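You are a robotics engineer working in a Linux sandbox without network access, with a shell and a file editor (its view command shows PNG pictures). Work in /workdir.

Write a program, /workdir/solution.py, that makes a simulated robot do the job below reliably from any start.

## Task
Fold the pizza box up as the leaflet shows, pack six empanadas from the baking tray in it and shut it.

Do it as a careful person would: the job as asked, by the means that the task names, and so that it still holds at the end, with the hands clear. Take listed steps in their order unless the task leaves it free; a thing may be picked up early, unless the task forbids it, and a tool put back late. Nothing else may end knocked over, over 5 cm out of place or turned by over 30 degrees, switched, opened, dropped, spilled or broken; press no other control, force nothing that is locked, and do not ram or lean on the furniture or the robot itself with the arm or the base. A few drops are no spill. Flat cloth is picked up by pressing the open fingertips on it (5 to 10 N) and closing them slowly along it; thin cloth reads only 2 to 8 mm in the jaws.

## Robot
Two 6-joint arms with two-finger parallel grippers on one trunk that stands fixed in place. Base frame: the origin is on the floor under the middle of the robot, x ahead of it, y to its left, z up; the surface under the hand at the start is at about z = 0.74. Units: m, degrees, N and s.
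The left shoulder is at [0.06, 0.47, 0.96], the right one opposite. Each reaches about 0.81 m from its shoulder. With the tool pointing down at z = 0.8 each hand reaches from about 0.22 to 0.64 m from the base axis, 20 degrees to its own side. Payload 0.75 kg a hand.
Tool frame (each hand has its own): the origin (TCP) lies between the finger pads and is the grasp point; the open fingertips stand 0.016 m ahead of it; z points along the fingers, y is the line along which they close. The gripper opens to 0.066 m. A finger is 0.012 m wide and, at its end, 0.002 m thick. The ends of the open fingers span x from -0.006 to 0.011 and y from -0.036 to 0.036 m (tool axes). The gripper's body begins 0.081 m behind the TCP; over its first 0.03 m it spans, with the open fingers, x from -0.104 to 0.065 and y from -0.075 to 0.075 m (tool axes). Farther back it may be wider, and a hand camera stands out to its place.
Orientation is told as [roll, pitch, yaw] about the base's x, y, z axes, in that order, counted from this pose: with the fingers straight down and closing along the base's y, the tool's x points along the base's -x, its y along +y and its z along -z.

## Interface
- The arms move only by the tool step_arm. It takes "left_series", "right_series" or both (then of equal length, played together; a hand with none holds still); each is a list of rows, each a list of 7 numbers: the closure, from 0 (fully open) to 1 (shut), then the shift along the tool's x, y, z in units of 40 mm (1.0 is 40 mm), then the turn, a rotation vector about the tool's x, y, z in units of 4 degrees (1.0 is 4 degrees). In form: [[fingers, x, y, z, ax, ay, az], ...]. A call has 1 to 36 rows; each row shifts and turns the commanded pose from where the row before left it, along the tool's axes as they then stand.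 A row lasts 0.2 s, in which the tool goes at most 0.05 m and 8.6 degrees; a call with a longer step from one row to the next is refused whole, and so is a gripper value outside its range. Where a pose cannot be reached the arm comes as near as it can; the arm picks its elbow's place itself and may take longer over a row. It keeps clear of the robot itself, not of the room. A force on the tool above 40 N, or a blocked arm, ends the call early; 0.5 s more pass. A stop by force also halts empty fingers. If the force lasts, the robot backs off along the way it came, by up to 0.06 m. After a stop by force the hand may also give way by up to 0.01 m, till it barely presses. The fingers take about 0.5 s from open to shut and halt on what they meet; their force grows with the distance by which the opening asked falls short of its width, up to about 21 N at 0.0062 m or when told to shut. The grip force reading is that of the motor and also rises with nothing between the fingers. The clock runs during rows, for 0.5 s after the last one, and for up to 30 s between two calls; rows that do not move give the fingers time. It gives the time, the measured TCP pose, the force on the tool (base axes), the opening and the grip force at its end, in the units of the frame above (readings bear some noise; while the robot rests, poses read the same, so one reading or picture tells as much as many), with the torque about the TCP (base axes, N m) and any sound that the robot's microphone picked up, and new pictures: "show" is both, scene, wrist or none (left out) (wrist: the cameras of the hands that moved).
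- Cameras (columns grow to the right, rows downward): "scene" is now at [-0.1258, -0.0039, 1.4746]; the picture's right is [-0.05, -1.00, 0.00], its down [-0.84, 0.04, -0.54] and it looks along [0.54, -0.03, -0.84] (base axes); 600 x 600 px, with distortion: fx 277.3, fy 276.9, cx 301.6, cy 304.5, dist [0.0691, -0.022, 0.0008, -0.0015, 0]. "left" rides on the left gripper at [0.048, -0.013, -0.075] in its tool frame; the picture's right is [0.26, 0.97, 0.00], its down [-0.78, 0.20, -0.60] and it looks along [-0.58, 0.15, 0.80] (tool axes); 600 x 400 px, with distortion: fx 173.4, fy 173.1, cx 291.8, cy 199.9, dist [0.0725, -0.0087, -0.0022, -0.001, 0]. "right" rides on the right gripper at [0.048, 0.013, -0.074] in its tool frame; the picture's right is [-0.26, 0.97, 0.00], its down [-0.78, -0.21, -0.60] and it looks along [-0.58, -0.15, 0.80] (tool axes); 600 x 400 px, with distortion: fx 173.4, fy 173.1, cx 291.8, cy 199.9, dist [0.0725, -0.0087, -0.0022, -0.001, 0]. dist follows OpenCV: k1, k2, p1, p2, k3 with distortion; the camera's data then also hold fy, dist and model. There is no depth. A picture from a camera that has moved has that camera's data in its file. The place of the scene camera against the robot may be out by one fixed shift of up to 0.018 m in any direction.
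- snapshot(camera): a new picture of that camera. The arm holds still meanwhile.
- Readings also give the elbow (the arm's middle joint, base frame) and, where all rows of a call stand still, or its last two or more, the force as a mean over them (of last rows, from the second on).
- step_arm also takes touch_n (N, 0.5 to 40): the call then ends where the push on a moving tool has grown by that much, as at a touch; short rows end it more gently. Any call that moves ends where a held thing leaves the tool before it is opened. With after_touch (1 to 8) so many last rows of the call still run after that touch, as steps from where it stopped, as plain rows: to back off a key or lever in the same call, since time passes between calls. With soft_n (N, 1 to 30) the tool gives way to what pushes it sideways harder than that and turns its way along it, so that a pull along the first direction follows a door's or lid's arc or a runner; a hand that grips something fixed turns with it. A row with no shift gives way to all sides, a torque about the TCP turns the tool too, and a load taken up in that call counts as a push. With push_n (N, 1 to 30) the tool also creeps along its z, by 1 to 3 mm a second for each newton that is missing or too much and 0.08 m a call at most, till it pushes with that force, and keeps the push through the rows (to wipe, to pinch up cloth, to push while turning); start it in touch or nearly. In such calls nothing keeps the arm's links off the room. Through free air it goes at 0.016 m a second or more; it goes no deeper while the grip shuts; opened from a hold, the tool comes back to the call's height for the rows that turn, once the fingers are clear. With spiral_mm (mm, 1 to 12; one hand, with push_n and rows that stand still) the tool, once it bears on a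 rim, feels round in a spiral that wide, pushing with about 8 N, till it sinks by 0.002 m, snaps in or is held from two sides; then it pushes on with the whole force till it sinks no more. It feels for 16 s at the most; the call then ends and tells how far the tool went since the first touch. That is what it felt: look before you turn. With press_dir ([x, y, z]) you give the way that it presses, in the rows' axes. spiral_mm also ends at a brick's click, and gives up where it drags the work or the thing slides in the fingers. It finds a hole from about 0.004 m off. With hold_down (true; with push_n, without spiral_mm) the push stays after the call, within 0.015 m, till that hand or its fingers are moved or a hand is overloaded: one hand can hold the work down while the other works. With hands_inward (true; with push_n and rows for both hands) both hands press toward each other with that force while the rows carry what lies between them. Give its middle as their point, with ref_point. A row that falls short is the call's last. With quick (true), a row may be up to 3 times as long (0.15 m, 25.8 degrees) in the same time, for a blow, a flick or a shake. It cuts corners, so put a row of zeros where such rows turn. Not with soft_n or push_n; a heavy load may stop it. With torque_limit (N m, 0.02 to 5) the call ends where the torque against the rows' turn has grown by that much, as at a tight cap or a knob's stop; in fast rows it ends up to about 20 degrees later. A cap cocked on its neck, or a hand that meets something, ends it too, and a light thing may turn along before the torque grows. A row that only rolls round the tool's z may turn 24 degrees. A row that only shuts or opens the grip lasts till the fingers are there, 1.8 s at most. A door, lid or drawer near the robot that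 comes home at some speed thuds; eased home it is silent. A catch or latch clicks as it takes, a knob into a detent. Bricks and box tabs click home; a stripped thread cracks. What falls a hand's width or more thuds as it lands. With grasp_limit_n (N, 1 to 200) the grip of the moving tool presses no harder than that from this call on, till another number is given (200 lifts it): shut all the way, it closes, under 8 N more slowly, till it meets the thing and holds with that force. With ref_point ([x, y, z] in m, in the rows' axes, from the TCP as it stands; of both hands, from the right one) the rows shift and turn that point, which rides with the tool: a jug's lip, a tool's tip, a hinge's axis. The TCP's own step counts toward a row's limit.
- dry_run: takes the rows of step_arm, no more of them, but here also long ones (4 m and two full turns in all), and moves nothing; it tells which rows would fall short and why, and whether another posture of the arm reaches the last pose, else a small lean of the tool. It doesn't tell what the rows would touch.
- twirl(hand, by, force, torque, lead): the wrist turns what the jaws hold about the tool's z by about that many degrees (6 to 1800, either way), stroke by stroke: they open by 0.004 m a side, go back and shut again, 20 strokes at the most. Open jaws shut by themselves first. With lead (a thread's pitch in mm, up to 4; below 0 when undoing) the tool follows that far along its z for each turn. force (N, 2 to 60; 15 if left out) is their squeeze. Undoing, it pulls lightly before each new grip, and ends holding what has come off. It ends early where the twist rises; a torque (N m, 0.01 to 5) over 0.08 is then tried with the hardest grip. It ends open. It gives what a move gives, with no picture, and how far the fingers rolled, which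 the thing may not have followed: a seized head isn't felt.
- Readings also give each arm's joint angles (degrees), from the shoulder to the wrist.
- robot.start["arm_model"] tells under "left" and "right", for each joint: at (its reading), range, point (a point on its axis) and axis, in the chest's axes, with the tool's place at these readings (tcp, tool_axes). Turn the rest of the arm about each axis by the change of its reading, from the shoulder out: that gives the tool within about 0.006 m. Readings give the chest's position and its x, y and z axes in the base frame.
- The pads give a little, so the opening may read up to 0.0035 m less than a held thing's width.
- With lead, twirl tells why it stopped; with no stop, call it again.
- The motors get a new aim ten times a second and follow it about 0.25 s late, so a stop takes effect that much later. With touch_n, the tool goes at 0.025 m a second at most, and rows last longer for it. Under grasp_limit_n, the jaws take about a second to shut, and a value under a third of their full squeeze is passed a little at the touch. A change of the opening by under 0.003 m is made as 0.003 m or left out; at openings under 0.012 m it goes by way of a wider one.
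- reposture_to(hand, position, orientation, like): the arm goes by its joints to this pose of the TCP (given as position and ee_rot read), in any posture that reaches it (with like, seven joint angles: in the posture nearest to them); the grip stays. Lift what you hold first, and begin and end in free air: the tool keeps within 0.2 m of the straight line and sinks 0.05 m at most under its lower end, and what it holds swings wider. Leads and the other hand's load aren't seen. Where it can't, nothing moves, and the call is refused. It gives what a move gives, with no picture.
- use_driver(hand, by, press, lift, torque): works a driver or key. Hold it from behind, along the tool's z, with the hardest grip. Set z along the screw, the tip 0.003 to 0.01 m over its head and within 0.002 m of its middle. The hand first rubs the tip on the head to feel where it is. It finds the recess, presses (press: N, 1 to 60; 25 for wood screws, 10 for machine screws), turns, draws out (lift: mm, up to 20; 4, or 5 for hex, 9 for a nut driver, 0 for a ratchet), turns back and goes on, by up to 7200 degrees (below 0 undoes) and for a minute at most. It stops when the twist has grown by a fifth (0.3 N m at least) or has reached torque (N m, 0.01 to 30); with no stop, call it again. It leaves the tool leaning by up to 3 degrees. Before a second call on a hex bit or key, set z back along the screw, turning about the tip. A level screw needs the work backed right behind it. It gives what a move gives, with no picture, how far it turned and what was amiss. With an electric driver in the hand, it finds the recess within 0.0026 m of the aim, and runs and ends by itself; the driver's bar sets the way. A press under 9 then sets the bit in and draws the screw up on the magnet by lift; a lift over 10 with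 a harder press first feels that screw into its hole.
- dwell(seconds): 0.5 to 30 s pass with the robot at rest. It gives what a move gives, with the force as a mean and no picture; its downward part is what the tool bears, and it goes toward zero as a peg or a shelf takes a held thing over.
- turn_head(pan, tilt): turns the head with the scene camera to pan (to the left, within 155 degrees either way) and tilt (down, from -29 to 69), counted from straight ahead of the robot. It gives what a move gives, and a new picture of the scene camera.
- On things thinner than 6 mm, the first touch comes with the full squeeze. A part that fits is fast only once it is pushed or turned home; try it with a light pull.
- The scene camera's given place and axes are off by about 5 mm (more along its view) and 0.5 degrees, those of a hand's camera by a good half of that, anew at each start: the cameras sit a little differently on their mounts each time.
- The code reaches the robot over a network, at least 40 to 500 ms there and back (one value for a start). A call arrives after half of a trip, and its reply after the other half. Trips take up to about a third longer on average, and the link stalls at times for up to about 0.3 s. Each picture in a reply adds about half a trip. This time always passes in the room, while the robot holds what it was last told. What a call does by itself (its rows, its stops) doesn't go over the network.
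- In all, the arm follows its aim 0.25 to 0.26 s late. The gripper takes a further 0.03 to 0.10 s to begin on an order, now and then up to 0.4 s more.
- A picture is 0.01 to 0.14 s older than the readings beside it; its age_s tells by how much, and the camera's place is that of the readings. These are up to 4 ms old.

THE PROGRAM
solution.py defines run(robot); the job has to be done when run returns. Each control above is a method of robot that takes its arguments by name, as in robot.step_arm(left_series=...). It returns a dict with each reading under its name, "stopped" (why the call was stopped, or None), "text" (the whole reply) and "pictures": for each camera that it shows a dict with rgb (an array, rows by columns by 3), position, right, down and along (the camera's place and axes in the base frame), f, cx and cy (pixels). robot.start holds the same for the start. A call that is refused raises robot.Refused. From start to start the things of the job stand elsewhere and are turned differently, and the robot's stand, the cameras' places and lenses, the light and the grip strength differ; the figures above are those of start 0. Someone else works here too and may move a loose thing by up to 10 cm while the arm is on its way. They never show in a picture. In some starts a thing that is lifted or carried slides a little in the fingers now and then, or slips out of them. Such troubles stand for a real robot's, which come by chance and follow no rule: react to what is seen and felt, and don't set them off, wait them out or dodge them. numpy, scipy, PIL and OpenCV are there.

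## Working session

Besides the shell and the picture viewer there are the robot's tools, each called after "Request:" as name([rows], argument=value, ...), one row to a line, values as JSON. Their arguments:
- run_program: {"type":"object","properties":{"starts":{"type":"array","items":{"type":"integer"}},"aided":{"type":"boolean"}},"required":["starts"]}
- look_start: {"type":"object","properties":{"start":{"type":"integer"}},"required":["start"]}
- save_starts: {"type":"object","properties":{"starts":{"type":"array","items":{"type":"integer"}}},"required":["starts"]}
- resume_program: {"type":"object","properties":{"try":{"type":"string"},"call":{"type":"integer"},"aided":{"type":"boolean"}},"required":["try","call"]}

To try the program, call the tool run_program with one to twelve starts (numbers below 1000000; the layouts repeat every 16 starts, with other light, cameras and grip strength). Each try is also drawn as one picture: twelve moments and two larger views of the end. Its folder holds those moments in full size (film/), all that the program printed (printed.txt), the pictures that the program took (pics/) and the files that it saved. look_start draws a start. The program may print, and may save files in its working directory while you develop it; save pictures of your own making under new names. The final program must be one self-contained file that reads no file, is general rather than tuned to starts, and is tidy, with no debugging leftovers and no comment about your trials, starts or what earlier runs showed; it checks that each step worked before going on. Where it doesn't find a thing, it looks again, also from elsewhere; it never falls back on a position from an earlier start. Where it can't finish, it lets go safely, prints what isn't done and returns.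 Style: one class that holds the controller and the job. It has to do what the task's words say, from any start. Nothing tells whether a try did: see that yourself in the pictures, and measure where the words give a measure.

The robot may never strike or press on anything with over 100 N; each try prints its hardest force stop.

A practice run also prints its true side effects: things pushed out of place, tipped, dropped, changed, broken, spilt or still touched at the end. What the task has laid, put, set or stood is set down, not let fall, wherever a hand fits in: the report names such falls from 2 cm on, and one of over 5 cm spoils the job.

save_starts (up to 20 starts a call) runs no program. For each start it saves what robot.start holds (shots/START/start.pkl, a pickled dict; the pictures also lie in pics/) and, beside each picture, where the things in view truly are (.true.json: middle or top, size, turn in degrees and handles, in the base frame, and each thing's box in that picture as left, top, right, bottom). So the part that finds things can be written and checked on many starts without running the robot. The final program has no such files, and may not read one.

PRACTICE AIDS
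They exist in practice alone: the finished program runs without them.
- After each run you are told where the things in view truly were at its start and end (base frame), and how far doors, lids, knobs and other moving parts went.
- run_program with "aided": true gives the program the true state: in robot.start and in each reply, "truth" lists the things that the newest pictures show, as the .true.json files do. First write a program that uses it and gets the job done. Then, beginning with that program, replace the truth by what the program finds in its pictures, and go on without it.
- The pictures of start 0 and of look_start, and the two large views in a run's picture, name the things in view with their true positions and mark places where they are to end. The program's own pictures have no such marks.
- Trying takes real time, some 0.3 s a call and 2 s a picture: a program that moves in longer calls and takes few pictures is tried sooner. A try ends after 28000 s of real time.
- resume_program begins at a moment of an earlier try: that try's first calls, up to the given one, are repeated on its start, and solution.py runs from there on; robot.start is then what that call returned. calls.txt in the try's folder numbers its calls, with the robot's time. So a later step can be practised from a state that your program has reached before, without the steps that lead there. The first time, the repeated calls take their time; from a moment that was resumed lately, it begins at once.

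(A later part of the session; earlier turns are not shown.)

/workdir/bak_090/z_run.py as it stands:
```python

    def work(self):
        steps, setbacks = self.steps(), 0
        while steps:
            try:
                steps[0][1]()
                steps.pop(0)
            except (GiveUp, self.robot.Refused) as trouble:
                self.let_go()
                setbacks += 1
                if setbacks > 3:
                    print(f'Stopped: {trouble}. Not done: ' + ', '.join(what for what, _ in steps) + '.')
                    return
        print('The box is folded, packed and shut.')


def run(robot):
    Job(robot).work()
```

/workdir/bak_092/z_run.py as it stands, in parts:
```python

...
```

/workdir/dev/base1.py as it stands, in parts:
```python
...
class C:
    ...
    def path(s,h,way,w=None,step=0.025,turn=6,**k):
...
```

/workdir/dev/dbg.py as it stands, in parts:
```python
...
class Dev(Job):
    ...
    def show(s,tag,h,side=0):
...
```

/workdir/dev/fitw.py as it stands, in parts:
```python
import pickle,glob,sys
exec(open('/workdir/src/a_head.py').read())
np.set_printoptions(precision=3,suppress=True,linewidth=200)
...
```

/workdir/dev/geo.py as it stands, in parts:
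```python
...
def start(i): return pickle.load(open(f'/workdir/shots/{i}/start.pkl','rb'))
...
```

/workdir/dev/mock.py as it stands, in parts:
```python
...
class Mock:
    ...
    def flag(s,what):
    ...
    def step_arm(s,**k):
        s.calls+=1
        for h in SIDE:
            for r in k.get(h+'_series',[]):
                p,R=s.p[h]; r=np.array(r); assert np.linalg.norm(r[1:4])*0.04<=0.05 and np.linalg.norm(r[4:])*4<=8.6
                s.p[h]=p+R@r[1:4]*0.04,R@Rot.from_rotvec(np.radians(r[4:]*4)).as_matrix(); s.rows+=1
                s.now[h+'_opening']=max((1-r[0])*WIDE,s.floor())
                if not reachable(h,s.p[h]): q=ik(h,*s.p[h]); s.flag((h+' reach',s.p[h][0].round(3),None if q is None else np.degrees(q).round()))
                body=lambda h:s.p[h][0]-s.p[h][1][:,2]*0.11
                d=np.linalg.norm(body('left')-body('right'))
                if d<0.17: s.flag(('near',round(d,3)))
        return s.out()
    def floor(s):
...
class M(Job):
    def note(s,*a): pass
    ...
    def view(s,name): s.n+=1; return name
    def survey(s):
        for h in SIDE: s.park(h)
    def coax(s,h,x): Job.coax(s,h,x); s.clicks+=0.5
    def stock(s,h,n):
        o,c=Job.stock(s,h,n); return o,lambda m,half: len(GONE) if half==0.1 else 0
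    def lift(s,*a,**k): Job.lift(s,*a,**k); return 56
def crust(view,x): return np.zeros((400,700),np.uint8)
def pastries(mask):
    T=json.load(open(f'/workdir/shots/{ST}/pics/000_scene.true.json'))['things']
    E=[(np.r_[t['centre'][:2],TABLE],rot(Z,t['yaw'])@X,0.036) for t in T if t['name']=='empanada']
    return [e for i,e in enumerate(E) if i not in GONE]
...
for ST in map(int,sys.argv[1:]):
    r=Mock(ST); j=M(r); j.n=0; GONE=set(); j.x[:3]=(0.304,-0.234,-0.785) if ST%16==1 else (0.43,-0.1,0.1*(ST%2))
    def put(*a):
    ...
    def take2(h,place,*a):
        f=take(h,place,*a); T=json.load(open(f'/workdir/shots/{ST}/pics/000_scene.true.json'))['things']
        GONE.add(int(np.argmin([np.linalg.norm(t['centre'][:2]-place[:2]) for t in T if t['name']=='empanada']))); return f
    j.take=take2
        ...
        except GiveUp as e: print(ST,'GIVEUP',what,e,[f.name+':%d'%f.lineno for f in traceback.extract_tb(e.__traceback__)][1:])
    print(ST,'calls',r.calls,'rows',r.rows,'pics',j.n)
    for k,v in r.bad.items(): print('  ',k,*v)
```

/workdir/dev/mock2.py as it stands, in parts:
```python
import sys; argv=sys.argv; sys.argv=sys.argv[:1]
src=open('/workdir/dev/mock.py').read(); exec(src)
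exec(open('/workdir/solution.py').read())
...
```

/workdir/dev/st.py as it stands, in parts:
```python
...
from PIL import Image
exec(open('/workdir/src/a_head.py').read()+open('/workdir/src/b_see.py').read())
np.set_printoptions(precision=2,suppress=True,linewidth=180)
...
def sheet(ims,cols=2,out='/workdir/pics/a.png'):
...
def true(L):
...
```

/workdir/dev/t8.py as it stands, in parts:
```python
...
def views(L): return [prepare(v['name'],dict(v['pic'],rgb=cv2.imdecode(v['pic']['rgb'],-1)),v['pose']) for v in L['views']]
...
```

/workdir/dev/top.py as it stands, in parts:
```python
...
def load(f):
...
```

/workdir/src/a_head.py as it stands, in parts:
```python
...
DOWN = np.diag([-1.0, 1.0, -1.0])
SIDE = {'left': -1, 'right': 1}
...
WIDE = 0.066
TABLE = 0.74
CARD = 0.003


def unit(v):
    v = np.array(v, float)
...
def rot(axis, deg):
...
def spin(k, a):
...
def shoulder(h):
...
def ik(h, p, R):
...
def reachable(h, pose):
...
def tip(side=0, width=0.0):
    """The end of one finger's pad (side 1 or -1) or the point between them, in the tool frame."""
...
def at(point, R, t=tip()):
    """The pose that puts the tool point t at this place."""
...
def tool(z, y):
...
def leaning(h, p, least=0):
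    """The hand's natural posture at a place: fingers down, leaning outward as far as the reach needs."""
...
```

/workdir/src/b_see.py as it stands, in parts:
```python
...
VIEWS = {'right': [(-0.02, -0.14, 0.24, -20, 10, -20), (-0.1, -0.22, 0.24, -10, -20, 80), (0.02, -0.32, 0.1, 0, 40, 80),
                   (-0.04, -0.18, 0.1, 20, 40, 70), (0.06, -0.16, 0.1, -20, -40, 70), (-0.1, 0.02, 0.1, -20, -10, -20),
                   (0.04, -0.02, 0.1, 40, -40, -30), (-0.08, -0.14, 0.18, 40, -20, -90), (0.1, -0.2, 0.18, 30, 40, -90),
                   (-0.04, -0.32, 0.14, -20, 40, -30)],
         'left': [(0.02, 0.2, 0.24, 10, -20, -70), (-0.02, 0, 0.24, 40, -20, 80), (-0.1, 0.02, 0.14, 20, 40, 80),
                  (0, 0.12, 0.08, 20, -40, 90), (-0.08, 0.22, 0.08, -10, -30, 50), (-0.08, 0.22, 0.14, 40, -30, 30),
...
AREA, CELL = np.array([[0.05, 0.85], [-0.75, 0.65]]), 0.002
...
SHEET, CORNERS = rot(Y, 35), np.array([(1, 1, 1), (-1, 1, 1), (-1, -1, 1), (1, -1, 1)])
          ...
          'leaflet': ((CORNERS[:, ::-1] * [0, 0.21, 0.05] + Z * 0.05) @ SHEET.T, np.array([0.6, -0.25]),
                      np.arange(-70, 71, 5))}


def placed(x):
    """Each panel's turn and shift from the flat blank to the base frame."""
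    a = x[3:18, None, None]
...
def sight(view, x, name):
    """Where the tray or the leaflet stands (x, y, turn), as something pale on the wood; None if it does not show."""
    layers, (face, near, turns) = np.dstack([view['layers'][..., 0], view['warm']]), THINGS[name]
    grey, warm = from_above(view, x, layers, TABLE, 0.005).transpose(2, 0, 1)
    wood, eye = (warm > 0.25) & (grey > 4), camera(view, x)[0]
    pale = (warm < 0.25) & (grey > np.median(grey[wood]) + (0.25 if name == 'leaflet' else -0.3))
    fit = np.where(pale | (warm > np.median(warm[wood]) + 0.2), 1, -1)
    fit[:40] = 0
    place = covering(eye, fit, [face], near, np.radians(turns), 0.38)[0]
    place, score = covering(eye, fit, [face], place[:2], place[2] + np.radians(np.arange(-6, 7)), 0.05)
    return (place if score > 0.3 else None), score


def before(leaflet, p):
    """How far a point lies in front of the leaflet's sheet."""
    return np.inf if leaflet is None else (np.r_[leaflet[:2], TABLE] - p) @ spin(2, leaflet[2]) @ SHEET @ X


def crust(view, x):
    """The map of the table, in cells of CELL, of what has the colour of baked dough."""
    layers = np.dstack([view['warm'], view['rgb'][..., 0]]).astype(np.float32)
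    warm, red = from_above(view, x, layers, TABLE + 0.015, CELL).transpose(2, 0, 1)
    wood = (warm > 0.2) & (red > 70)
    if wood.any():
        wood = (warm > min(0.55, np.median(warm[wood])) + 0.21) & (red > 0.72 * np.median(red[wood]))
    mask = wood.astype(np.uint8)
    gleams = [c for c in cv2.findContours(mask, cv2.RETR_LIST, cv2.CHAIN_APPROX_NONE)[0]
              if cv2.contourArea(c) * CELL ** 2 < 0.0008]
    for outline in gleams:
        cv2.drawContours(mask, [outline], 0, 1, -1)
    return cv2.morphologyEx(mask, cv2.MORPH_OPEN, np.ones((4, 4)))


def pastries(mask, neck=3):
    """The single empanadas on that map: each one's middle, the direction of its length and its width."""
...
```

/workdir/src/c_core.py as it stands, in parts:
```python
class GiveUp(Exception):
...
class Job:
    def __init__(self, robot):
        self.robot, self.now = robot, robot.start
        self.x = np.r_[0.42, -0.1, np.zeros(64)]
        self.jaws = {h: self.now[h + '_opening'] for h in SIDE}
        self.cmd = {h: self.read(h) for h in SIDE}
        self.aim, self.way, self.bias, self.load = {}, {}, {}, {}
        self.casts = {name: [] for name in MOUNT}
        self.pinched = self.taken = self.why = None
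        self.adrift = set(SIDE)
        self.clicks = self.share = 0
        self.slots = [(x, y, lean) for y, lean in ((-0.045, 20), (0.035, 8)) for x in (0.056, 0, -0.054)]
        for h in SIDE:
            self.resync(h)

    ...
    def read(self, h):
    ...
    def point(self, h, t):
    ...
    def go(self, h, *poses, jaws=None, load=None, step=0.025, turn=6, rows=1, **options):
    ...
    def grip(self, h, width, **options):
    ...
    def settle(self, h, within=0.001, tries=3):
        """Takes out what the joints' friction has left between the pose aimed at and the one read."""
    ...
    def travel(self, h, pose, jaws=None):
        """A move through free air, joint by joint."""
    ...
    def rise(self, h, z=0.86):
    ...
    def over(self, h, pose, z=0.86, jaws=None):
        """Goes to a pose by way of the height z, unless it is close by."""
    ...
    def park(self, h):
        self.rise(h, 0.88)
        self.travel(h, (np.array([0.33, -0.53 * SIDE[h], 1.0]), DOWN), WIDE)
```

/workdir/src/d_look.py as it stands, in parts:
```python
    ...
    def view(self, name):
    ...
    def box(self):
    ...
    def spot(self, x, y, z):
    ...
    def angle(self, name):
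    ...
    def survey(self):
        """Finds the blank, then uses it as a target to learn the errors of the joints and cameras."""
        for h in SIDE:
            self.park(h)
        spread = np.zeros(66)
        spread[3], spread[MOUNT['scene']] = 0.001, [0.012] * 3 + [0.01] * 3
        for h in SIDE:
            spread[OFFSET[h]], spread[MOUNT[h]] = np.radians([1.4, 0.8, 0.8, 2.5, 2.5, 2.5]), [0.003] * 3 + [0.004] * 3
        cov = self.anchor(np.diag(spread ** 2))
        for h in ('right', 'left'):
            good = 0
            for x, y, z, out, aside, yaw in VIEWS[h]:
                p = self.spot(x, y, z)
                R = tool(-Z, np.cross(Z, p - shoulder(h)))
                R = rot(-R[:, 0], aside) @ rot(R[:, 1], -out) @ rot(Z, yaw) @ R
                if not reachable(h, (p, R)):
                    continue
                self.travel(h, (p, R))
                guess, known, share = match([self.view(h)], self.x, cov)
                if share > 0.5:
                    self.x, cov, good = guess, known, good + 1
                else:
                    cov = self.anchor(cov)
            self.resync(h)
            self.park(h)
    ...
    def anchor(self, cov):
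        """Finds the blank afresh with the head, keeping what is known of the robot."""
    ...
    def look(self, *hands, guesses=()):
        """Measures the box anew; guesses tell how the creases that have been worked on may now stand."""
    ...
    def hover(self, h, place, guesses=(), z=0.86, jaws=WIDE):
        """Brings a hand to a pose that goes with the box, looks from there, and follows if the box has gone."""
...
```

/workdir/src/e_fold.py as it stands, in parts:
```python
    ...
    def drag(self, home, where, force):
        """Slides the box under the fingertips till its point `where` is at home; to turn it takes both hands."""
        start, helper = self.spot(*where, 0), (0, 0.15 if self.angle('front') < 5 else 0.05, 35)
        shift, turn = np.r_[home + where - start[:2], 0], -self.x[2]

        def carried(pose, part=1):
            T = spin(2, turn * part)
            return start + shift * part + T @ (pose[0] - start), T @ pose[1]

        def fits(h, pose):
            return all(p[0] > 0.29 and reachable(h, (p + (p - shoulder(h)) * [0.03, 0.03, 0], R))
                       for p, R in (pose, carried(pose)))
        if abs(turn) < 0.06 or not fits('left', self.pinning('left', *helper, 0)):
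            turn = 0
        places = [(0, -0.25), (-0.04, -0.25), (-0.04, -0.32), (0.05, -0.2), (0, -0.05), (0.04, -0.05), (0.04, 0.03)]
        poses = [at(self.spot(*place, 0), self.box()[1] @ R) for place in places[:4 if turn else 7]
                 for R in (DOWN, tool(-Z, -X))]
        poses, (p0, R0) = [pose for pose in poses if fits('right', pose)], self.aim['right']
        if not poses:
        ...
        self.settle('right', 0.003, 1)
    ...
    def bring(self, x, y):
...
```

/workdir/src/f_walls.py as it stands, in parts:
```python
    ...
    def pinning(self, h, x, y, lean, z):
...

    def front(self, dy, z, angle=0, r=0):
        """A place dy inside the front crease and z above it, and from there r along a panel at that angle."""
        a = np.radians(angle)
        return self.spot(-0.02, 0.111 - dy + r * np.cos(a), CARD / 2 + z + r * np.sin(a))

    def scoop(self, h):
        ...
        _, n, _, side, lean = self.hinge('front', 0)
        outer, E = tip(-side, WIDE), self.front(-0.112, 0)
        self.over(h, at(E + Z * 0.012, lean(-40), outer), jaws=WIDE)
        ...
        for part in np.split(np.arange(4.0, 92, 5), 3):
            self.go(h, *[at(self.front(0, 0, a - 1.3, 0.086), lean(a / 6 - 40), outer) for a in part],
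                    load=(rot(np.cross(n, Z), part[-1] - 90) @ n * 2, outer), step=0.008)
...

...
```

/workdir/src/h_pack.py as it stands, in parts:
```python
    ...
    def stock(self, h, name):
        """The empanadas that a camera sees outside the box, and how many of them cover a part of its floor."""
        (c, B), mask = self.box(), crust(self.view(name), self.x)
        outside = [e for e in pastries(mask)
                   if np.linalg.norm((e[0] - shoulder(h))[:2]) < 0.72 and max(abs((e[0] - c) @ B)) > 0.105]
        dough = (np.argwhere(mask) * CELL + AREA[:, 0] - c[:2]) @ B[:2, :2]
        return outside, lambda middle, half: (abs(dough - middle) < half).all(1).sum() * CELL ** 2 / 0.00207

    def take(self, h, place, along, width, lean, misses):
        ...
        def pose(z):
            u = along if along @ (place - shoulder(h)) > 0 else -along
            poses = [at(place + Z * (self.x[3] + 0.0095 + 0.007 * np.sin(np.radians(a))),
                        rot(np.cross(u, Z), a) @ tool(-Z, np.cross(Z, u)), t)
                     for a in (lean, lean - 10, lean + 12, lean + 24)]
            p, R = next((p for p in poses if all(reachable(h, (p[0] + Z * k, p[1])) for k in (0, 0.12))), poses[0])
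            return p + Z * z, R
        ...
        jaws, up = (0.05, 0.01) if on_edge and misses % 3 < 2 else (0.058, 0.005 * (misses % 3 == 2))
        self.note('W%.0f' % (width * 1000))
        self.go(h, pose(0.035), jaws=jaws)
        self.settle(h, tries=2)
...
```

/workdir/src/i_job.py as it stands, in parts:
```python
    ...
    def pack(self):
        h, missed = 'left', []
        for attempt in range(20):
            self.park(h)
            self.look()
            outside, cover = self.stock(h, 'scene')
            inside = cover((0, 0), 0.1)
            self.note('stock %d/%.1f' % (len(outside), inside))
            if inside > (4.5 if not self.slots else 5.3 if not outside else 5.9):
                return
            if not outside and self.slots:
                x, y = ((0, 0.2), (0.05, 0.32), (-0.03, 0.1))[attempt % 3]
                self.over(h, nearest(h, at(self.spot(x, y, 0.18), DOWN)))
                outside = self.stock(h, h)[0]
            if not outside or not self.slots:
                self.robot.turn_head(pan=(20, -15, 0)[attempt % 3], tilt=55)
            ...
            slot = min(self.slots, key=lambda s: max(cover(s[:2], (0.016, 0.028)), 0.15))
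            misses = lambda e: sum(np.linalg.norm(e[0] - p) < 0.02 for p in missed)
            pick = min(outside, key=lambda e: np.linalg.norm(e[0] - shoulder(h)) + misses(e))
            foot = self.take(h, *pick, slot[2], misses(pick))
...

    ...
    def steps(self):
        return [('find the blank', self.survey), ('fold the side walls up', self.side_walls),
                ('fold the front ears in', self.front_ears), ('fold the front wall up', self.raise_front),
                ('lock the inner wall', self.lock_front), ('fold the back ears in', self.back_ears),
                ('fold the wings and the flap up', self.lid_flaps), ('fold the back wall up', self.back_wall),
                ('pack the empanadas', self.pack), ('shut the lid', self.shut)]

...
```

```bash
cd /workdir; cat > src/h_room.py <<'E'

    # ---- making room
    def find(self, name):
        """Where the tray or the leaflet stands, seen with both hands out of the way."""
        for h in SIDE:
            self.park(h)
        return sight(self.view('scene'), self.x, name)

    def slide_tray(self, place, goal, force):
        """Draws the tray along under the shut fingers, set down where it is bare."""
        h, shift = 'left', np.r_[(goal - place)[:2], 0]
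        bare = cv2.distanceTransform(1 - crust(self.view('scene'), self.x), cv2.DIST_L2, 5) * CELL
        offsets = [spin(2, place[2]) @ [a, b, 0] for a in np.arange(-0.06, 0.061, 0.005) for b in (-0.005, 0, 0.005)]
        P = max((np.r_[place[:2], TABLE + self.x[3] + 0.004] + d for d in offsets),
                key=lambda p: min(bare[tuple(((p[:2] - AREA[:, 0]) / CELL).astype(int))], 0.03)
                - 0.05 * np.linalg.norm(p[:2] - place[:2]))
        R = leaning(h, max(P, P + shift, key=lambda p: np.linalg.norm(p - shoulder(h))))
        self.over(h, at(P - R[:, 2] * 0.05, R), 0.88, 0)
        self.settle(h, tries=2)
        self.go(h, at(P, R), load=(Z * 4, tip()), step=0.006)
        P = self.point(h, tip())
        self.go(h, at(P, R), load=(Z * force, tip()), rows=3)
        self.show('tray', h)
        self.go(h, at(P + shift, R), load=(Z * force - unit(shift) * 4, tip()), step=0.006)
        self.show('slid', h)
        P = self.point(h, tip())
        self.go(h, at(P, R), rows=3)
        self.go(h, at(P - R[:, 2] * 0.05, R), step=0.012)

    def slide_leaflet(self, place, goal, force):
        """Pinches the leaflet's sheet at its right edge and draws it along."""
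        h = 'right'

        def pose(part, off, slope):
            x, y, turn = place + (goal - place) * part
            B = spin(2, turn) @ SHEET
            z = B @ rot(X, -slope) @ Y
            return np.array([x, y, TABLE]) + B @ [0, -0.192, 0.12] - z * off, tool(z, B @ X)
        ways = [[pose(0, 0.13, a), pose(0, 0, a), pose(1, 0, a), pose(1, 0.1, a)] for a in (40, 30, 50, 20)]
        way = next((way for way in ways if all(reachable(h, p) for p in way)), None)
        if not way:
            raise GiveUp('the leaflet is out of reach')
        self.over(h, way[0], 0.9, WIDE)
        self.go(h, way[1], step=0.012)
        self.settle(h, tries=1)
        self.grip(h, 0, grasp_limit_n=2 * force)
        self.show('leaflet', h)
        self.go(h, way[2], step=0.008)
        self.settle(h, 0.003, 1)
        self.show('slid', h)
        self.grip(h, 0.05, grasp_limit_n=200)
        self.go(h, way[3], step=0.012)

    def slide(self, name, goal):
        for force in (12, 14, 17, 20, 20):
            place = self.find(name)
            self.note('%s %s' % (name, place))
            if place is None:
                raise GiveUp(f'the {name} is not in sight')
            if np.linalg.norm((goal - place)[:2]) < 0.018 and (name == 'tray' or abs(goal[2] - place[2]) < 0.1):
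                return
            (self.slide_tray if name == 'tray' else self.slide_leaflet)(place, goal, force)
        raise GiveUp(f'the {name} does not slide into place')

    def make_room(self):
        """Slides the leaflet back and the tray to the left if they stand where the blank will lie while it is folded."""
        for name in ('leaflet', 'tray'):
            place = self.places.get(name, self.find(name))
            if place is None:
                continue
            B = spin(2, place[2])
            spread = (SPREAD - np.r_[place[:2], 0]) @ B
            if name == 'leaflet':
                shift = B @ X * spread[abs(spread[:, 1]) < 0.25, 0].max(initial=0)
            else:
                shift = Y * max((d for d in np.arange(0, 0.15, 0.005)
                                 if (abs(spread - Y @ B * d)[:, :2] < [0.14, 0.09]).all(1).any()), default=0)
            if np.linalg.norm(shift) > 0.04:
                self.places[name], self.shifts[name] = place, shift
                self.slide(name, place + shift)
        if abs(self.x[2]) > 0.35:
            self.look()
            self.bring(0.41, -0.15)
            self.survey()

    def put_back(self):
        """Pushes the shut box out of the tray's place, and slides back what was moved aside."""
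        h, n = 'left', self.box()[1] @ Y
        pose = lambda y, z: at(self.spot(0, y, z), tool(-Z * 0.866 - n * 0.5, np.cross(n, Z)))
        for _ in range(3):
            far = self.shifts.get('tray', Z)[1] and self.x[1] - 0.015 * -1
        for name, place in self.places.items():
            self.slide(name, place)
E
python3 - <<'E'
import sys
sys.path.insert(0,'dev'); from sub import sub
s=open('/workdir/src/h_room.py').read()
a=s.index('    def make_room(')
s=s[:a]+'''    def make_room(self):
        """Slides the leaflet back and the tray to the left if they stand where the blank has to lie."""
        for name in ('leaflet', 'tray'):
            place = self.places[name] if name in self.places else self.find(name)
            if place is None:
                continue
            if name == 'leaflet':
                shift = spin(2, place[2]) @ X * max(-before(place, p) / SHEET[0, 0] for p in ROOM)
            else:
                shift = Y * next(d for d in np.arange(0, 1, 0.005) if not on_tray(place + Y * d, ROOM))
            if shift @ (X + Y) > 0 and np.linalg.norm(shift) > 0.04:
                self.places[name] = place
                self.slide(name, place + shift)
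        if abs(self.x[2]) > 0.35:
            self.look()
            self.bring(0.41, -0.15)
            self.survey()

    def put_back(self):
        """Pushes the shut box out of the tray's place, and slides back what was moved aside."""
        h, n = 'left', self.box()[1] @ Y
        pose = lambda y, z: at(self.spot(0, y, z), tool(-Z * 0.866 - n * 0.5, np.cross(n, Z)))
        for _ in range(3 * ('tray' in self.places)):
            front = np.array([self.spot(x, 0.125, 0) for x in np.linspace(-0.12, 0.12, 9)])
            way = next(d for d in np.arange(0, 1, 0.005) if not on_tray(self.places['tray'], front - n * d))
            if not way:
                break
            self.hover(h, lambda: pose(0.135, 0.11), z=0.88)
            self.go(h, pose(0.135, 0.025))
            self.go(h, pose(0.095 - way, 0.025), step=0.006)
            self.go(h, pose(0.125 - way, 0.025), pose(0.135 - way, 0.11))
            self.x[:2] -= n[:2] * (way + 0.015)
            self.look(h)
        for name, place in reversed(self.places.items()):
            self.slide(name, place)
        for hand in SIDE:
            self.park(hand)
'''
s=s.replace("if shift @ (X + Y) > 0 and np.linalg.norm(shift) > 0.04:","if np.linalg.norm(shift) > 0.04:").replace("max(-before(place, p) / SHEET[0, 0] for p in ROOM)","max(0, *(-before(place, p) / SHEET[0, 0] for p in ROOM))")
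open('/workdir/src/h_room.py','w').write(s)
sub('b_see.py','''    return (place if score > 0.3 else None), score
''','''    return place if score > 0.2 else None
''')
sub('b_see.py','''def crust(''','''def on_tray(tray, points):
    return (abs((points - tray) @ spin(2, tray[2]))[:, :2] < [0.137, 0.087]).all(1).any()


def crust(''')
sub('b_see.py','''                      np.arange(-70, 71, 5))}
''','''                      np.arange(-70, 71, 5))}
# The farthest places that the blank comes to while it is folded.
ROOM = np.array([(x, y, TABLE) for x, y in ((0.3, 0.1), (0.36, 0.1), (0.42, 0.1), (0.48, 0.1), (0.52, 0.04), (0.57, -0.02),
                                            (0.57, -0.54), (0.51, -0.6))])
''')
sub('c_core.py','''        self.aim, self.way, self.bias, self.load = {}, {}, {}, {}
''','''        self.aim, self.way, self.bias, self.load, self.places = {}, {}, {}, {}, {}
''')
sub('c_core.py','''        self.slots = [(x, y, lean) for y, lean in ((-0.045, 20), (0.035, 8)) for x in (0.056, 0, -0.054)]
''','''        self.slots = list(SLOTS)
''')
sub('a_head.py','''CARD = 0.003
''','''CARD = 0.003
# The empanadas' places in the box, and the hand's lean at each.
SLOTS = [(x, y, lean) for y, lean in ((-0.045, 20), (0.035, 8)) for x in (0.056, 0, -0.054)]
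''')
sub('c_core.py','''        self.rise(h, 0.88)
        self.travel(h, (np.array([0.33, -0.53 * SIDE[h], 1.0]), DOWN), WIDE)
''','''        rest = np.array([0.33, -0.53 * SIDE[h], 1.0])
        if h in self.adrift or np.linalg.norm(self.aim[h][0] - rest) > 0.002:
            self.rise(h, 0.88)
            self.travel(h, (rest, DOWN), WIDE)
''')
sub('d_look.py','''        for h in ('right', 'left'):
            good = 0
            for x, y, z, out, aside, yaw in VIEWS[h]:
                p = self.spot(x, y, z)
''','''        leaflet, middle = self.find('leaflet'), np.r_[np.clip(self.x[:2], (0.38, -0.15), (0.48, 0)), TABLE]
        for h in ('right', 'left'):
            good = 0
            for x, y, z, out, aside, yaw in VIEWS[h]:
                p = middle + [x, y, z]
''')
sub('d_look.py','''                if not reachable(h, (p, R)):
''','''                if not reachable(h, (p, R)) or min(before(leaflet, p), before(leaflet, p - R[:, 2] * 0.13) - 0.06) < 0.06:
''')
sub('e_fold.py','''        start, helper = self.spot(*where, 0), (0, 0.15 if self.angle('front') < 5 else 0.05, 35)
        shift, turn = np.r_[home + where - start[:2], 0], -self.x[2]
''','''        start = self.spot(*where, 0)
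        shift, turn = np.r_[home + where - start[:2], 0], -self.x[2]
''')
sub('e_fold.py','''        if abs(turn) < 0.06 or not fits('left', self.pinning('left', *helper, 0)):
            turn = 0
        places = [(0, -0.25), (-0.04, -0.25), (-0.04, -0.32), (0.05, -0.2), (0, -0.05), (0.04, -0.05), (0.04, 0.03)]
        poses = [at(self.spot(*place, 0), self.box()[1] @ R) for place in places[:4 if turn else 7]
                 for R in (DOWN, tool(-Z, -X))]
''','''        helpers = [(0, 0.15, 35), (-0.06, 0.18, 35)] if self.angle('front') < 5 else [(0, 0.05, 35)]
        helper = next((place for place in helpers if fits('left', self.pinning('left', *place, 0))), None)
        if abs(turn) < 0.06 or not helper:
            turn = 0
        places = [(0, -0.25), (-0.04, -0.25), (-0.04, -0.32), (0.05, -0.2)]
        places += [(0.08, -0.08)] * int(turn > 0.35) if turn else [(0, -0.05), (0.04, -0.05), (0.04, 0.03)]
        poses = [at(self.spot(*place, 0), self.box()[1] @ R) for place in places for R in (DOWN, tool(-Z, -X))]
''')
sub('f_walls.py','''    def front(self, dy, z, angle=0, r=0):''','''    def front(self, dy, z, angle=0, r=0, x=-0.02):''')
sub('f_walls.py','''self.spot(-0.02, 0.111 - dy''','''self.spot(x, 0.111 - dy''')
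sub('f_walls.py','''self.front(-0.112, 0)''','''self.front(-0.112, 0, x=0.02)''')
sub('f_walls.py','''self.front(0, 0, a - 1.3, 0.086)''','''self.front(0, 0, a - 1.3, 0.086, 0.02)''')
sub('h_pack.py','''        """The empanadas that a camera sees outside the box, and how many of them cover a part of its floor."""
        (c, B), mask = self.box(), crust(self.view(name), self.x)
        outside = [e for e in pastries(mask)
                   if np.linalg.norm((e[0] - shoulder(h))[:2]) < 0.72 and max(abs((e[0] - c) @ B)) > 0.105]
        dough = (np.argwhere(mask) * CELL + AREA[:, 0] - c[:2]) @ B[:2, :2]
        return outside, lambda middle, half: (abs(dough - middle) < half).all(1).sum() * CELL ** 2 / 0.00207
''','''        """The empanadas in sight outside the box, those astray in it, and how many cover a part of its floor."""
        (c, B), mask = self.box(), crust(self.view(name), self.x)
        seen = [(e, ((e[0] - c) @ B)[:2]) for e in pastries(mask) if np.linalg.norm((e[0] - shoulder(h))[:2]) < 0.72]
        outside = [e for e, p in seen if max(abs(p)) > 0.105]
        astray = [e for e, p in seen if max(abs(p) + 0.03 * abs(np.cross(Z, e[1]) @ B)[:2]) < 0.1
                  and all(np.linalg.norm(p - slot[:2]) > 0.025 for slot in SLOTS if slot not in self.slots)]
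        dough = (np.argwhere(mask) * CELL + AREA[:, 0] - c[:2]) @ B[:2, :2]
        return outside, astray, lambda middle, half: (abs(dough - middle) < half).all(1).sum() * CELL ** 2 / 0.00207
''')
sub('h_pack.py','''            poses = [at(place + Z * (self.x[3] + 0.0095 + 0.007 * np.sin(np.radians(a))),
                        rot(np.cross(u, Z), a) @ tool(-Z, np.cross(Z, u)), t)
                     for a in (lean, lean - 10, lean + 12, lean + 24)]
''','''            outward = u * np.sign(np.cross(Z, u) @ (place - shoulder(h)))
            poses = [at(place + Z * (self.x[3] + 0.0095 + np.sin(np.radians([a, b])) @ [0.007, 0.026]),
                        rot(outward, b) @ rot(np.cross(u, Z), a) @ tool(-Z, np.cross(Z, u)), t)
                     for b in (0, 4, 8, 12) for a in (lean, lean - 10, lean + 12, lean + 24)]
''')
sub('h_pack.py','''        self.note('W%.0f' % (width * 1000))
''','''        if np.linalg.norm(place - self.spot(0, 0, 0)) < 0.11:
            jaws = 0.05
        self.note('W%.0f' % (width * 1000))
''')
sub('i_job.py','''        h, missed = 'left', []
        for attempt in range(20):
            self.park(h)
            self.look()
            outside, cover = self.stock(h, 'scene')
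            inside = cover((0, 0), 0.1)
            self.note('stock %d/%.1f' % (len(outside), inside))
            if inside > (4.5 if not self.slots else 5.3 if not outside else 5.9):
                return
''','''        h, missed = 'left', []
        misses = lambda e: sum(np.linalg.norm(e[0] - p) < 0.02 for p in missed)
        for attempt in range(20):
            self.park(h)
            self.look()
            outside, astray, cover = self.stock(h, 'scene')
            self.note('stock %d/%d/%.1f' % (len(outside), len(astray), cover((0, 0), 0.1)))
            # One that has slipped into the box is taken up again and laid in its place.
            astray = [e for e in astray if missed and len(outside) < len(self.slots) and misses(e) < 2]
            if astray:
                outside = astray
            elif cover((0, 0), 0.1) > (4.5 if not self.slots else 5.3 if not outside else 5.9):
                return
''')
sub('i_job.py','''            misses = lambda e: sum(np.linalg.norm(e[0] - p) < 0.02 for p in missed)
            pick =''','''            pick =''')
sub('i_job.py','''        return [('find the blank', self.survey), ('fold the side walls up', self.side_walls),
''','''        return [('find the blank', self.survey), ('make room', self.make_room), ('fold the side walls up', self.side_walls),
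''')
sub('i_job.py','''('shut the lid', self.shut)]''','''('shut the lid', self.shut), ('put things back', self.put_back)]''')
E
grep -n "park" src/*.py | grep -v "def park" | wc -l
```

```text
17
```

```bash
cd /workdir; python3 - <<'E'
import sys
sys.path.insert(0,'dev'); from sub import sub
sub('b_see.py','''    """How far a point lies in front of the leaflet's sheet."""
    return np.inf if leaflet is None else (np.r_[leaflet[:2], TABLE] - p) @ spin(2, leaflet[2]) @ SHEET @ X
''','''    """How far a point lies in front of the leaflet's sheet; 1 m if it is well beside it."""
    if leaflet is None:
        return 1
    depth, along, _ = (p - np.r_[leaflet[:2], TABLE]) @ spin(2, leaflet[2]) @ SHEET
    return -depth if abs(along) < 0.3 else 1
''')
s=open('dev/mock.py').read()
s=s.replace("""                body=lambda h""","""                p,R=s.p[h]; pts=np.array([(0,y,0.016) for y in(-0.035,0.035)]+[(x,y,z) for x,y in((-0.104,0),(0.065,0),(0,0.075),(0,-0.075),(0.03,0.06),(0.03,-0.06),(-0.03,0.06),(-0.03,-0.06)) for z in(-0.081,-0.11)]+[(x,y,z) for x,y in((.04,0),(-.04,0),(0,.04),(0,-.04)) for z in(-0.16,-0.2)])@R.T+p
                if ((pts[:,0]<0.19)&(pts[:,2]<0.835)).any(): s.flag((h+' deck',p.round(3)))
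                L=W['leaflet']; loc=(pts-np.r_[L[:2],TABLE])@spin(2,L[2])@SHEET
                if 'slide_leaflet' in [f.name for f in traceback.extract_stack()]:
                    if s.now[h+'_opening']<0.01: loc=loc[:0]
                    else: loc=np.where((abs(loc[:,0])<0.012)[:,None],loc,9)
                if ((abs(loc[:,1])<0.215)&(loc[:,2]<0.325)&(loc[:,0]>-0.015)&(loc[:,0]<0.05)).any(): s.flag((h+' leaflet',p.round(3),loc[:,0].max().round(3)))
                if on_tray(W['tray'],pts[2:][pts[2:,2]<0.785]): s.flag((h+' tray',p.round(3)))
                body=lambda h""")
s=s.replace("""    def survey(s):
        for h in SIDE: s.park(h)
""","""    def anchor(s,cov): return cov
    def slide_tray(s,a,b,f): Job.slide_tray(s,a,b,f); W['tray']=b; print('tray',b.round(3))
    def slide_leaflet(s,a,b,f):
        grip=s.grip
        def g(h,w,**k):
            if w>0.01: W['leaflet']=b
            return grip(h,w,**k)
        s.grip=g; Job.slide_leaflet(s,a,b,f); del s.grip; print('leaflet',b.round(3))
""")
s=s.replace("o,c=Job.stock(s,h,n); return o,lambda","o,a,c=Job.stock(s,h,n); return o,a,lambda")
s=s.replace("def crust(view,x)","""def sight(view,x,name): return W[name].copy()
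def match(views,x,cov,guesses=()): VN[views[0]]=VN.get(views[0],0)+1; return x,cov,0.7
def crust(view,x)""")
s=s.replace("E=[(np.r_[t['centre'][:2],TABLE],","E=[(np.r_[t['centre'][:2]+(W['tray']-W0['tray'])[:2],TABLE],")
s=s.replace("np.linalg.norm(t['centre'][:2]-place[:2])","np.linalg.norm(t['centre'][:2]+(W['tray']-W0['tray'])[:2]-place[:2])")
s=s.replace("    r=Mock(ST);","""    VN={}; T=[t for g in glob.glob(f'/workdir/shots/{ST}/pics/*.true.json') for t in json.load(open(g))['things']]; tr=[t for t in T if t['name']=='baking tray']; bx=[t for t in T if t['name']=='pizza box'][0]
    W0=dict(tray=np.r_[tr[0]['centre'][:2],np.radians(tr[0]['yaw']+90)] if tr else np.array([0.557,0.095,0.82]) if ST==1 else np.array([0.45,0.3,0]),leaflet=np.array([0.499,-0.356,-0.768]) if ST==1 else np.array([bx['centre'][0]+0.235,-0.15,-0.12])); W=dict(W0)
    r=Mock(ST);""").replace("else (0.43,-0.1,0.1*(ST%2))","else (*bx['centre'][:2],0)").replace("'pics',j.n)","'pics',j.n,VN)")
open('dev/mock.py','w').write(s)
E
python3 dev/mock.py 1 0 10 2>&1 | cut -c1-220
```

```text
leaflet [ 0.628 -0.48  -0.768]
tray [0.557 0.22  0.82 ]
1 GIVEUP make room the box does not slide into place ['make_room:1452', 'bring:954']
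tray [0.557 0.095 0.82 ]
leaflet [ 0.499 -0.356 -0.768]
1 calls 899 rows 4146 pics 205 {'right': 8, 'left': 10, 'scene': 2}
   survey>travel left deck [0.224 0.023 0.838]
   make_room>slide>slide_leaflet>slide_leaflet right leaflet [ 0.416 -0.54   0.84 ] 9.0
   make_room>slide>slide_leaflet>slide_leaflet>settle right leaflet [ 0.421 -0.551  0.851] 9.0
   side_walls>crease>drag>pin_box left tray [0.497 0.037 0.751]
   side_walls>crease>drag left tray [0.478 0.056 0.75 ]
   side_walls>crease>drag left reach [0.398 0.05  0.753] [-48.  40.  10. -54.  10.  21.]
   side_walls>crease>drag>settle left reach [0.329 0.012 0.751] [ -63.   40.   13.   76.   10. -136.]
   side_walls>crease>drag>park>rise left reach [0.33  0.009 0.765] [ -63.   38.   14.   73.   10. -133.]
   front_ears>sweep near 0.168
0 calls 795 rows 3436 pics 178 {'right': 10, 'left': 10, 'scene': 2}
   front_ears>sweep near 0.168
10 calls 812 rows 3471 pics 180 {'right': 10, 'left': 10, 'scene': 2}
   survey>travel left deck [0.224 0.023 0.838]
   front_ears>sweep near 0.168
```

```bash
cd /workdir; python3 - <<'E'
import sys
sys.path.insert(0,'dev'); from sub import sub
sub('h_room.py','for a in (40, 30, 50, 20)]','for a in (20, 10, 28)]')
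sub('h_room.py','[0, -0.192, 0.12]','[0, -0.195, 0.13]')
import glob
exec(''.join(open(f).read() for f in sorted(glob.glob('/workdir/src/a_*.py'))))
c0=np.array([0.304,-0.234,0.74]);B0=rot(Z,-45);c1=np.array([0.41,-0.15,0.74])
for hp in [(0,0.15),(-0.06,0.18),(-0.08,0.18),(-0.08,0.14),(-0.04,0.19)]:
    out=[]
    R0=rot(X,-35)@B0@DOWN
    for name,Rs in (('now',R0),('half',rot(Z,-22)@rot(X,-35)@DOWN),('lean',leaning('left',c0+B0@[*hp,0],30))):
        p,R=at(c0+B0@[*hp,0],Rs); T=rot(Z,45)
        r=[]
        for P,RR in ((p,R),(c1+T@(p-c0),T@R)):
            q=ik('left',P+(P-shoulder('left'))*[0.03,0.03,0],RR); r.append((P[:2].round(2),None if q is None else np.degrees(q).round()))
        print(hp,name,r)
E
```

```text
(0, 0.15) now [(array([ 0.41, -0.12]), None), (array([0.41, 0.01]), array([-55.,  47.,  -5.,  24.,  14., -77.]))]
(0, 0.15) half [(array([ 0.42, -0.12]), None), (array([0.41, 0.01]), array([-50.,  48.,  -6., -35.,  17., -41.]))]
(0, 0.15) lean [(array([ 0.41, -0.12]), array([-60.,  64., -35.,   0.,  13.,  -0.])), (array([0.4, 0. ]), array([ -65.,   52.,   -9.,   73.,   36., -109.]))]
(-0.06, 0.18) now [(array([ 0.39, -0.06]), array([-51.,  58., -28., -36.,  37.,  18.])), (array([0.35, 0.04]), array([ -60.,   40.,   12.,   64.,    9., -121.]))]
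(-0.06, 0.18) half [(array([ 0.39, -0.06]), array([-48.,  68., -49., -37.,  59., -10.])), (array([0.35, 0.04]), array([-53.,  40.,  12., -64.,   9., -14.]))]
(-0.06, 0.18) lean [(array([ 0.39, -0.06]), array([-58.,  56., -25.,  -0.,  30.,   0.])), (array([0.34, 0.03]), array([-65.,  44.,  -1.,  43.,  35., -85.]))]
(-0.08, 0.18) now [(array([ 0.38, -0.04]), array([-52.,  54., -20., -40.,  34.,  23.])), (array([0.33, 0.04]), array([ -62.,   38.,   15.,   73.,   10., -132.]))]
(-0.08, 0.18) half [(array([ 0.38, -0.04]), array([-49.,  62., -36., -39.,  54.,  -6.])), (array([0.33, 0.04]), array([-56.,  38.,  16., -75.,   7.,  -6.]))]
(-0.08, 0.18) lean [(array([ 0.37, -0.05]), array([-59.,  52., -17.,   0.,  26.,  -0.])), (array([0.32, 0.03]), array([-68.,  43.,   1.,  45.,  35., -89.]))]
(-0.08, 0.14) now [(array([ 0.35, -0.07]), array([-56.,  55., -22., -37.,  32.,  16.])), (array([ 0.33, -0.  ]), array([ -65.,   43.,    5.,   52.,   14., -112.]))]
(-0.08, 0.14) half [(array([ 0.35, -0.07]), array([-53.,  63., -38., -38.,  52., -10.])), (array([ 0.33, -0.  ]), array([-59.,  42.,   6., -36.,   8., -47.]))]
(-0.08, 0.14) lean [(array([ 0.34, -0.07]), array([-62.,  54., -22.,   0.,  28.,  -0.])), (array([ 0.32, -0.01]), array([-69.,  48.,  -9.,  39.,  38., -80.]))]
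(-0.04, 0.19) now [(array([ 0.41, -0.06]), array([-50.,  63., -38., -33.,  42.,  15.])), (array([0.37, 0.05]), array([ -57.,   40.,   12.,   58.,    8., -112.]))]
(-0.04, 0.19) half [(array([ 0.42, -0.06]), array([-47.,  80., -73., -33.,  70., -17.])), (array([0.37, 0.05]), array([-50.,  40.,  11., -63.,  11., -13.]))]
(-0.04, 0.19) lean [(array([ 0.41, -0.07]), array([-57.,  59., -32.,  -0.,  33.,   0.])), (array([0.36, 0.04]), array([-63.,  44.,  -1.,  44.,  35., -85.]))]
```

```bash
cd /workdir; ls; ls src dev; wc -l src/*; cat mk.sh
```

```text
__pycache__
bak_078
bak_082
bak_084
bak_086
bak_088
bak_090
bak_092
dev
last.sh
mk.sh
pics
runs
shots
solution.py
src
start0
truthlist.py
dev:
base0.py
base1.py
bundle.py
cal.pkl
core.py
dbg.py
emp.pkl
exp1.py
fitk.py
fitsag.py
fitsag2.py
fitsag3.py
fitw.py
fold.py
geo.py
kin.py
lid.py
mock.py
mock2.py
mont.py
mos2.py
mosaic.py
pnp.pkl
pnp.py
see.py
st.py
sub.py
t.py
t1.py
t10.py
t11.py
t12.py
t13.py
t14.py
t15.py
t16.py
t17.py
t2.py
t2x.py
t3.py
t4.py
t5.py
t6.py
t7.py
t8.py
t9.py
t_hoist.py
t_multi.py
t_old1.py
t_retry.py
t_roll.py
t_shut.py
t_sight.py
top.py
two.py

src:
a_head.py
b_see.py
c_core.py
d_look.py
e_fold.py
f_walls.py
g_lid.py
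h_pack.py
h_room.py
i_job.py
z_run.py
  141 src/a_head.py
  355 src/b_see.py
  166 src/c_core.py
   98 src/d_look.py
  233 src/e_fold.py
  209 src/f_walls.py
  100 src/g_lid.py
   70 src/h_pack.py
  101 src/h_room.py
  177 src/i_job.py
   21 src/z_run.py
 1671 total
#!/bin/bash
# usage: mk.sh [test file [run mark]]
cd /workdir; cat src/[a-y]_*.py > solution.py
if [ -z "$1" ]; then sed -i -E '/^ *self\.(show|note|trail|probe|spotted)\(/d' solution.py; cat src/z_run.py >> solution.py; else cat dev/dbg.py >> solution.py
if [ -n "$2" ]; then python3 - "$2" "$3" <<'P'
import json,sys,re,glob,pickle
d=glob.glob('/workdir/runs/%s'%sys.argv[1])[0]; m=sys.argv[2]
if m[0]=='L':
    f=open(d+'/looks.pkl','rb')
    for _ in range(int(m[1:])+1): L=pickle.load(f)
    st=dict(x=L['x'].tolist(),gauge=L['gauge'].tolist()); t=L.get('time',0)
else: st=json.load(open(d+'/states.json'))[m]; t=st.pop('time')
open('/workdir/solution.py','a').write('STATE=%r\n'%st)
print(d,t,[l[:60] for l in open(d+'/calls.txt') if l.split()[1:2]==['%.1f'%t]])
P
fi; cat $1 >> solution.py; fi
python3 -c "import ast;ast.parse(open('/workdir/solution.py').read())"
```

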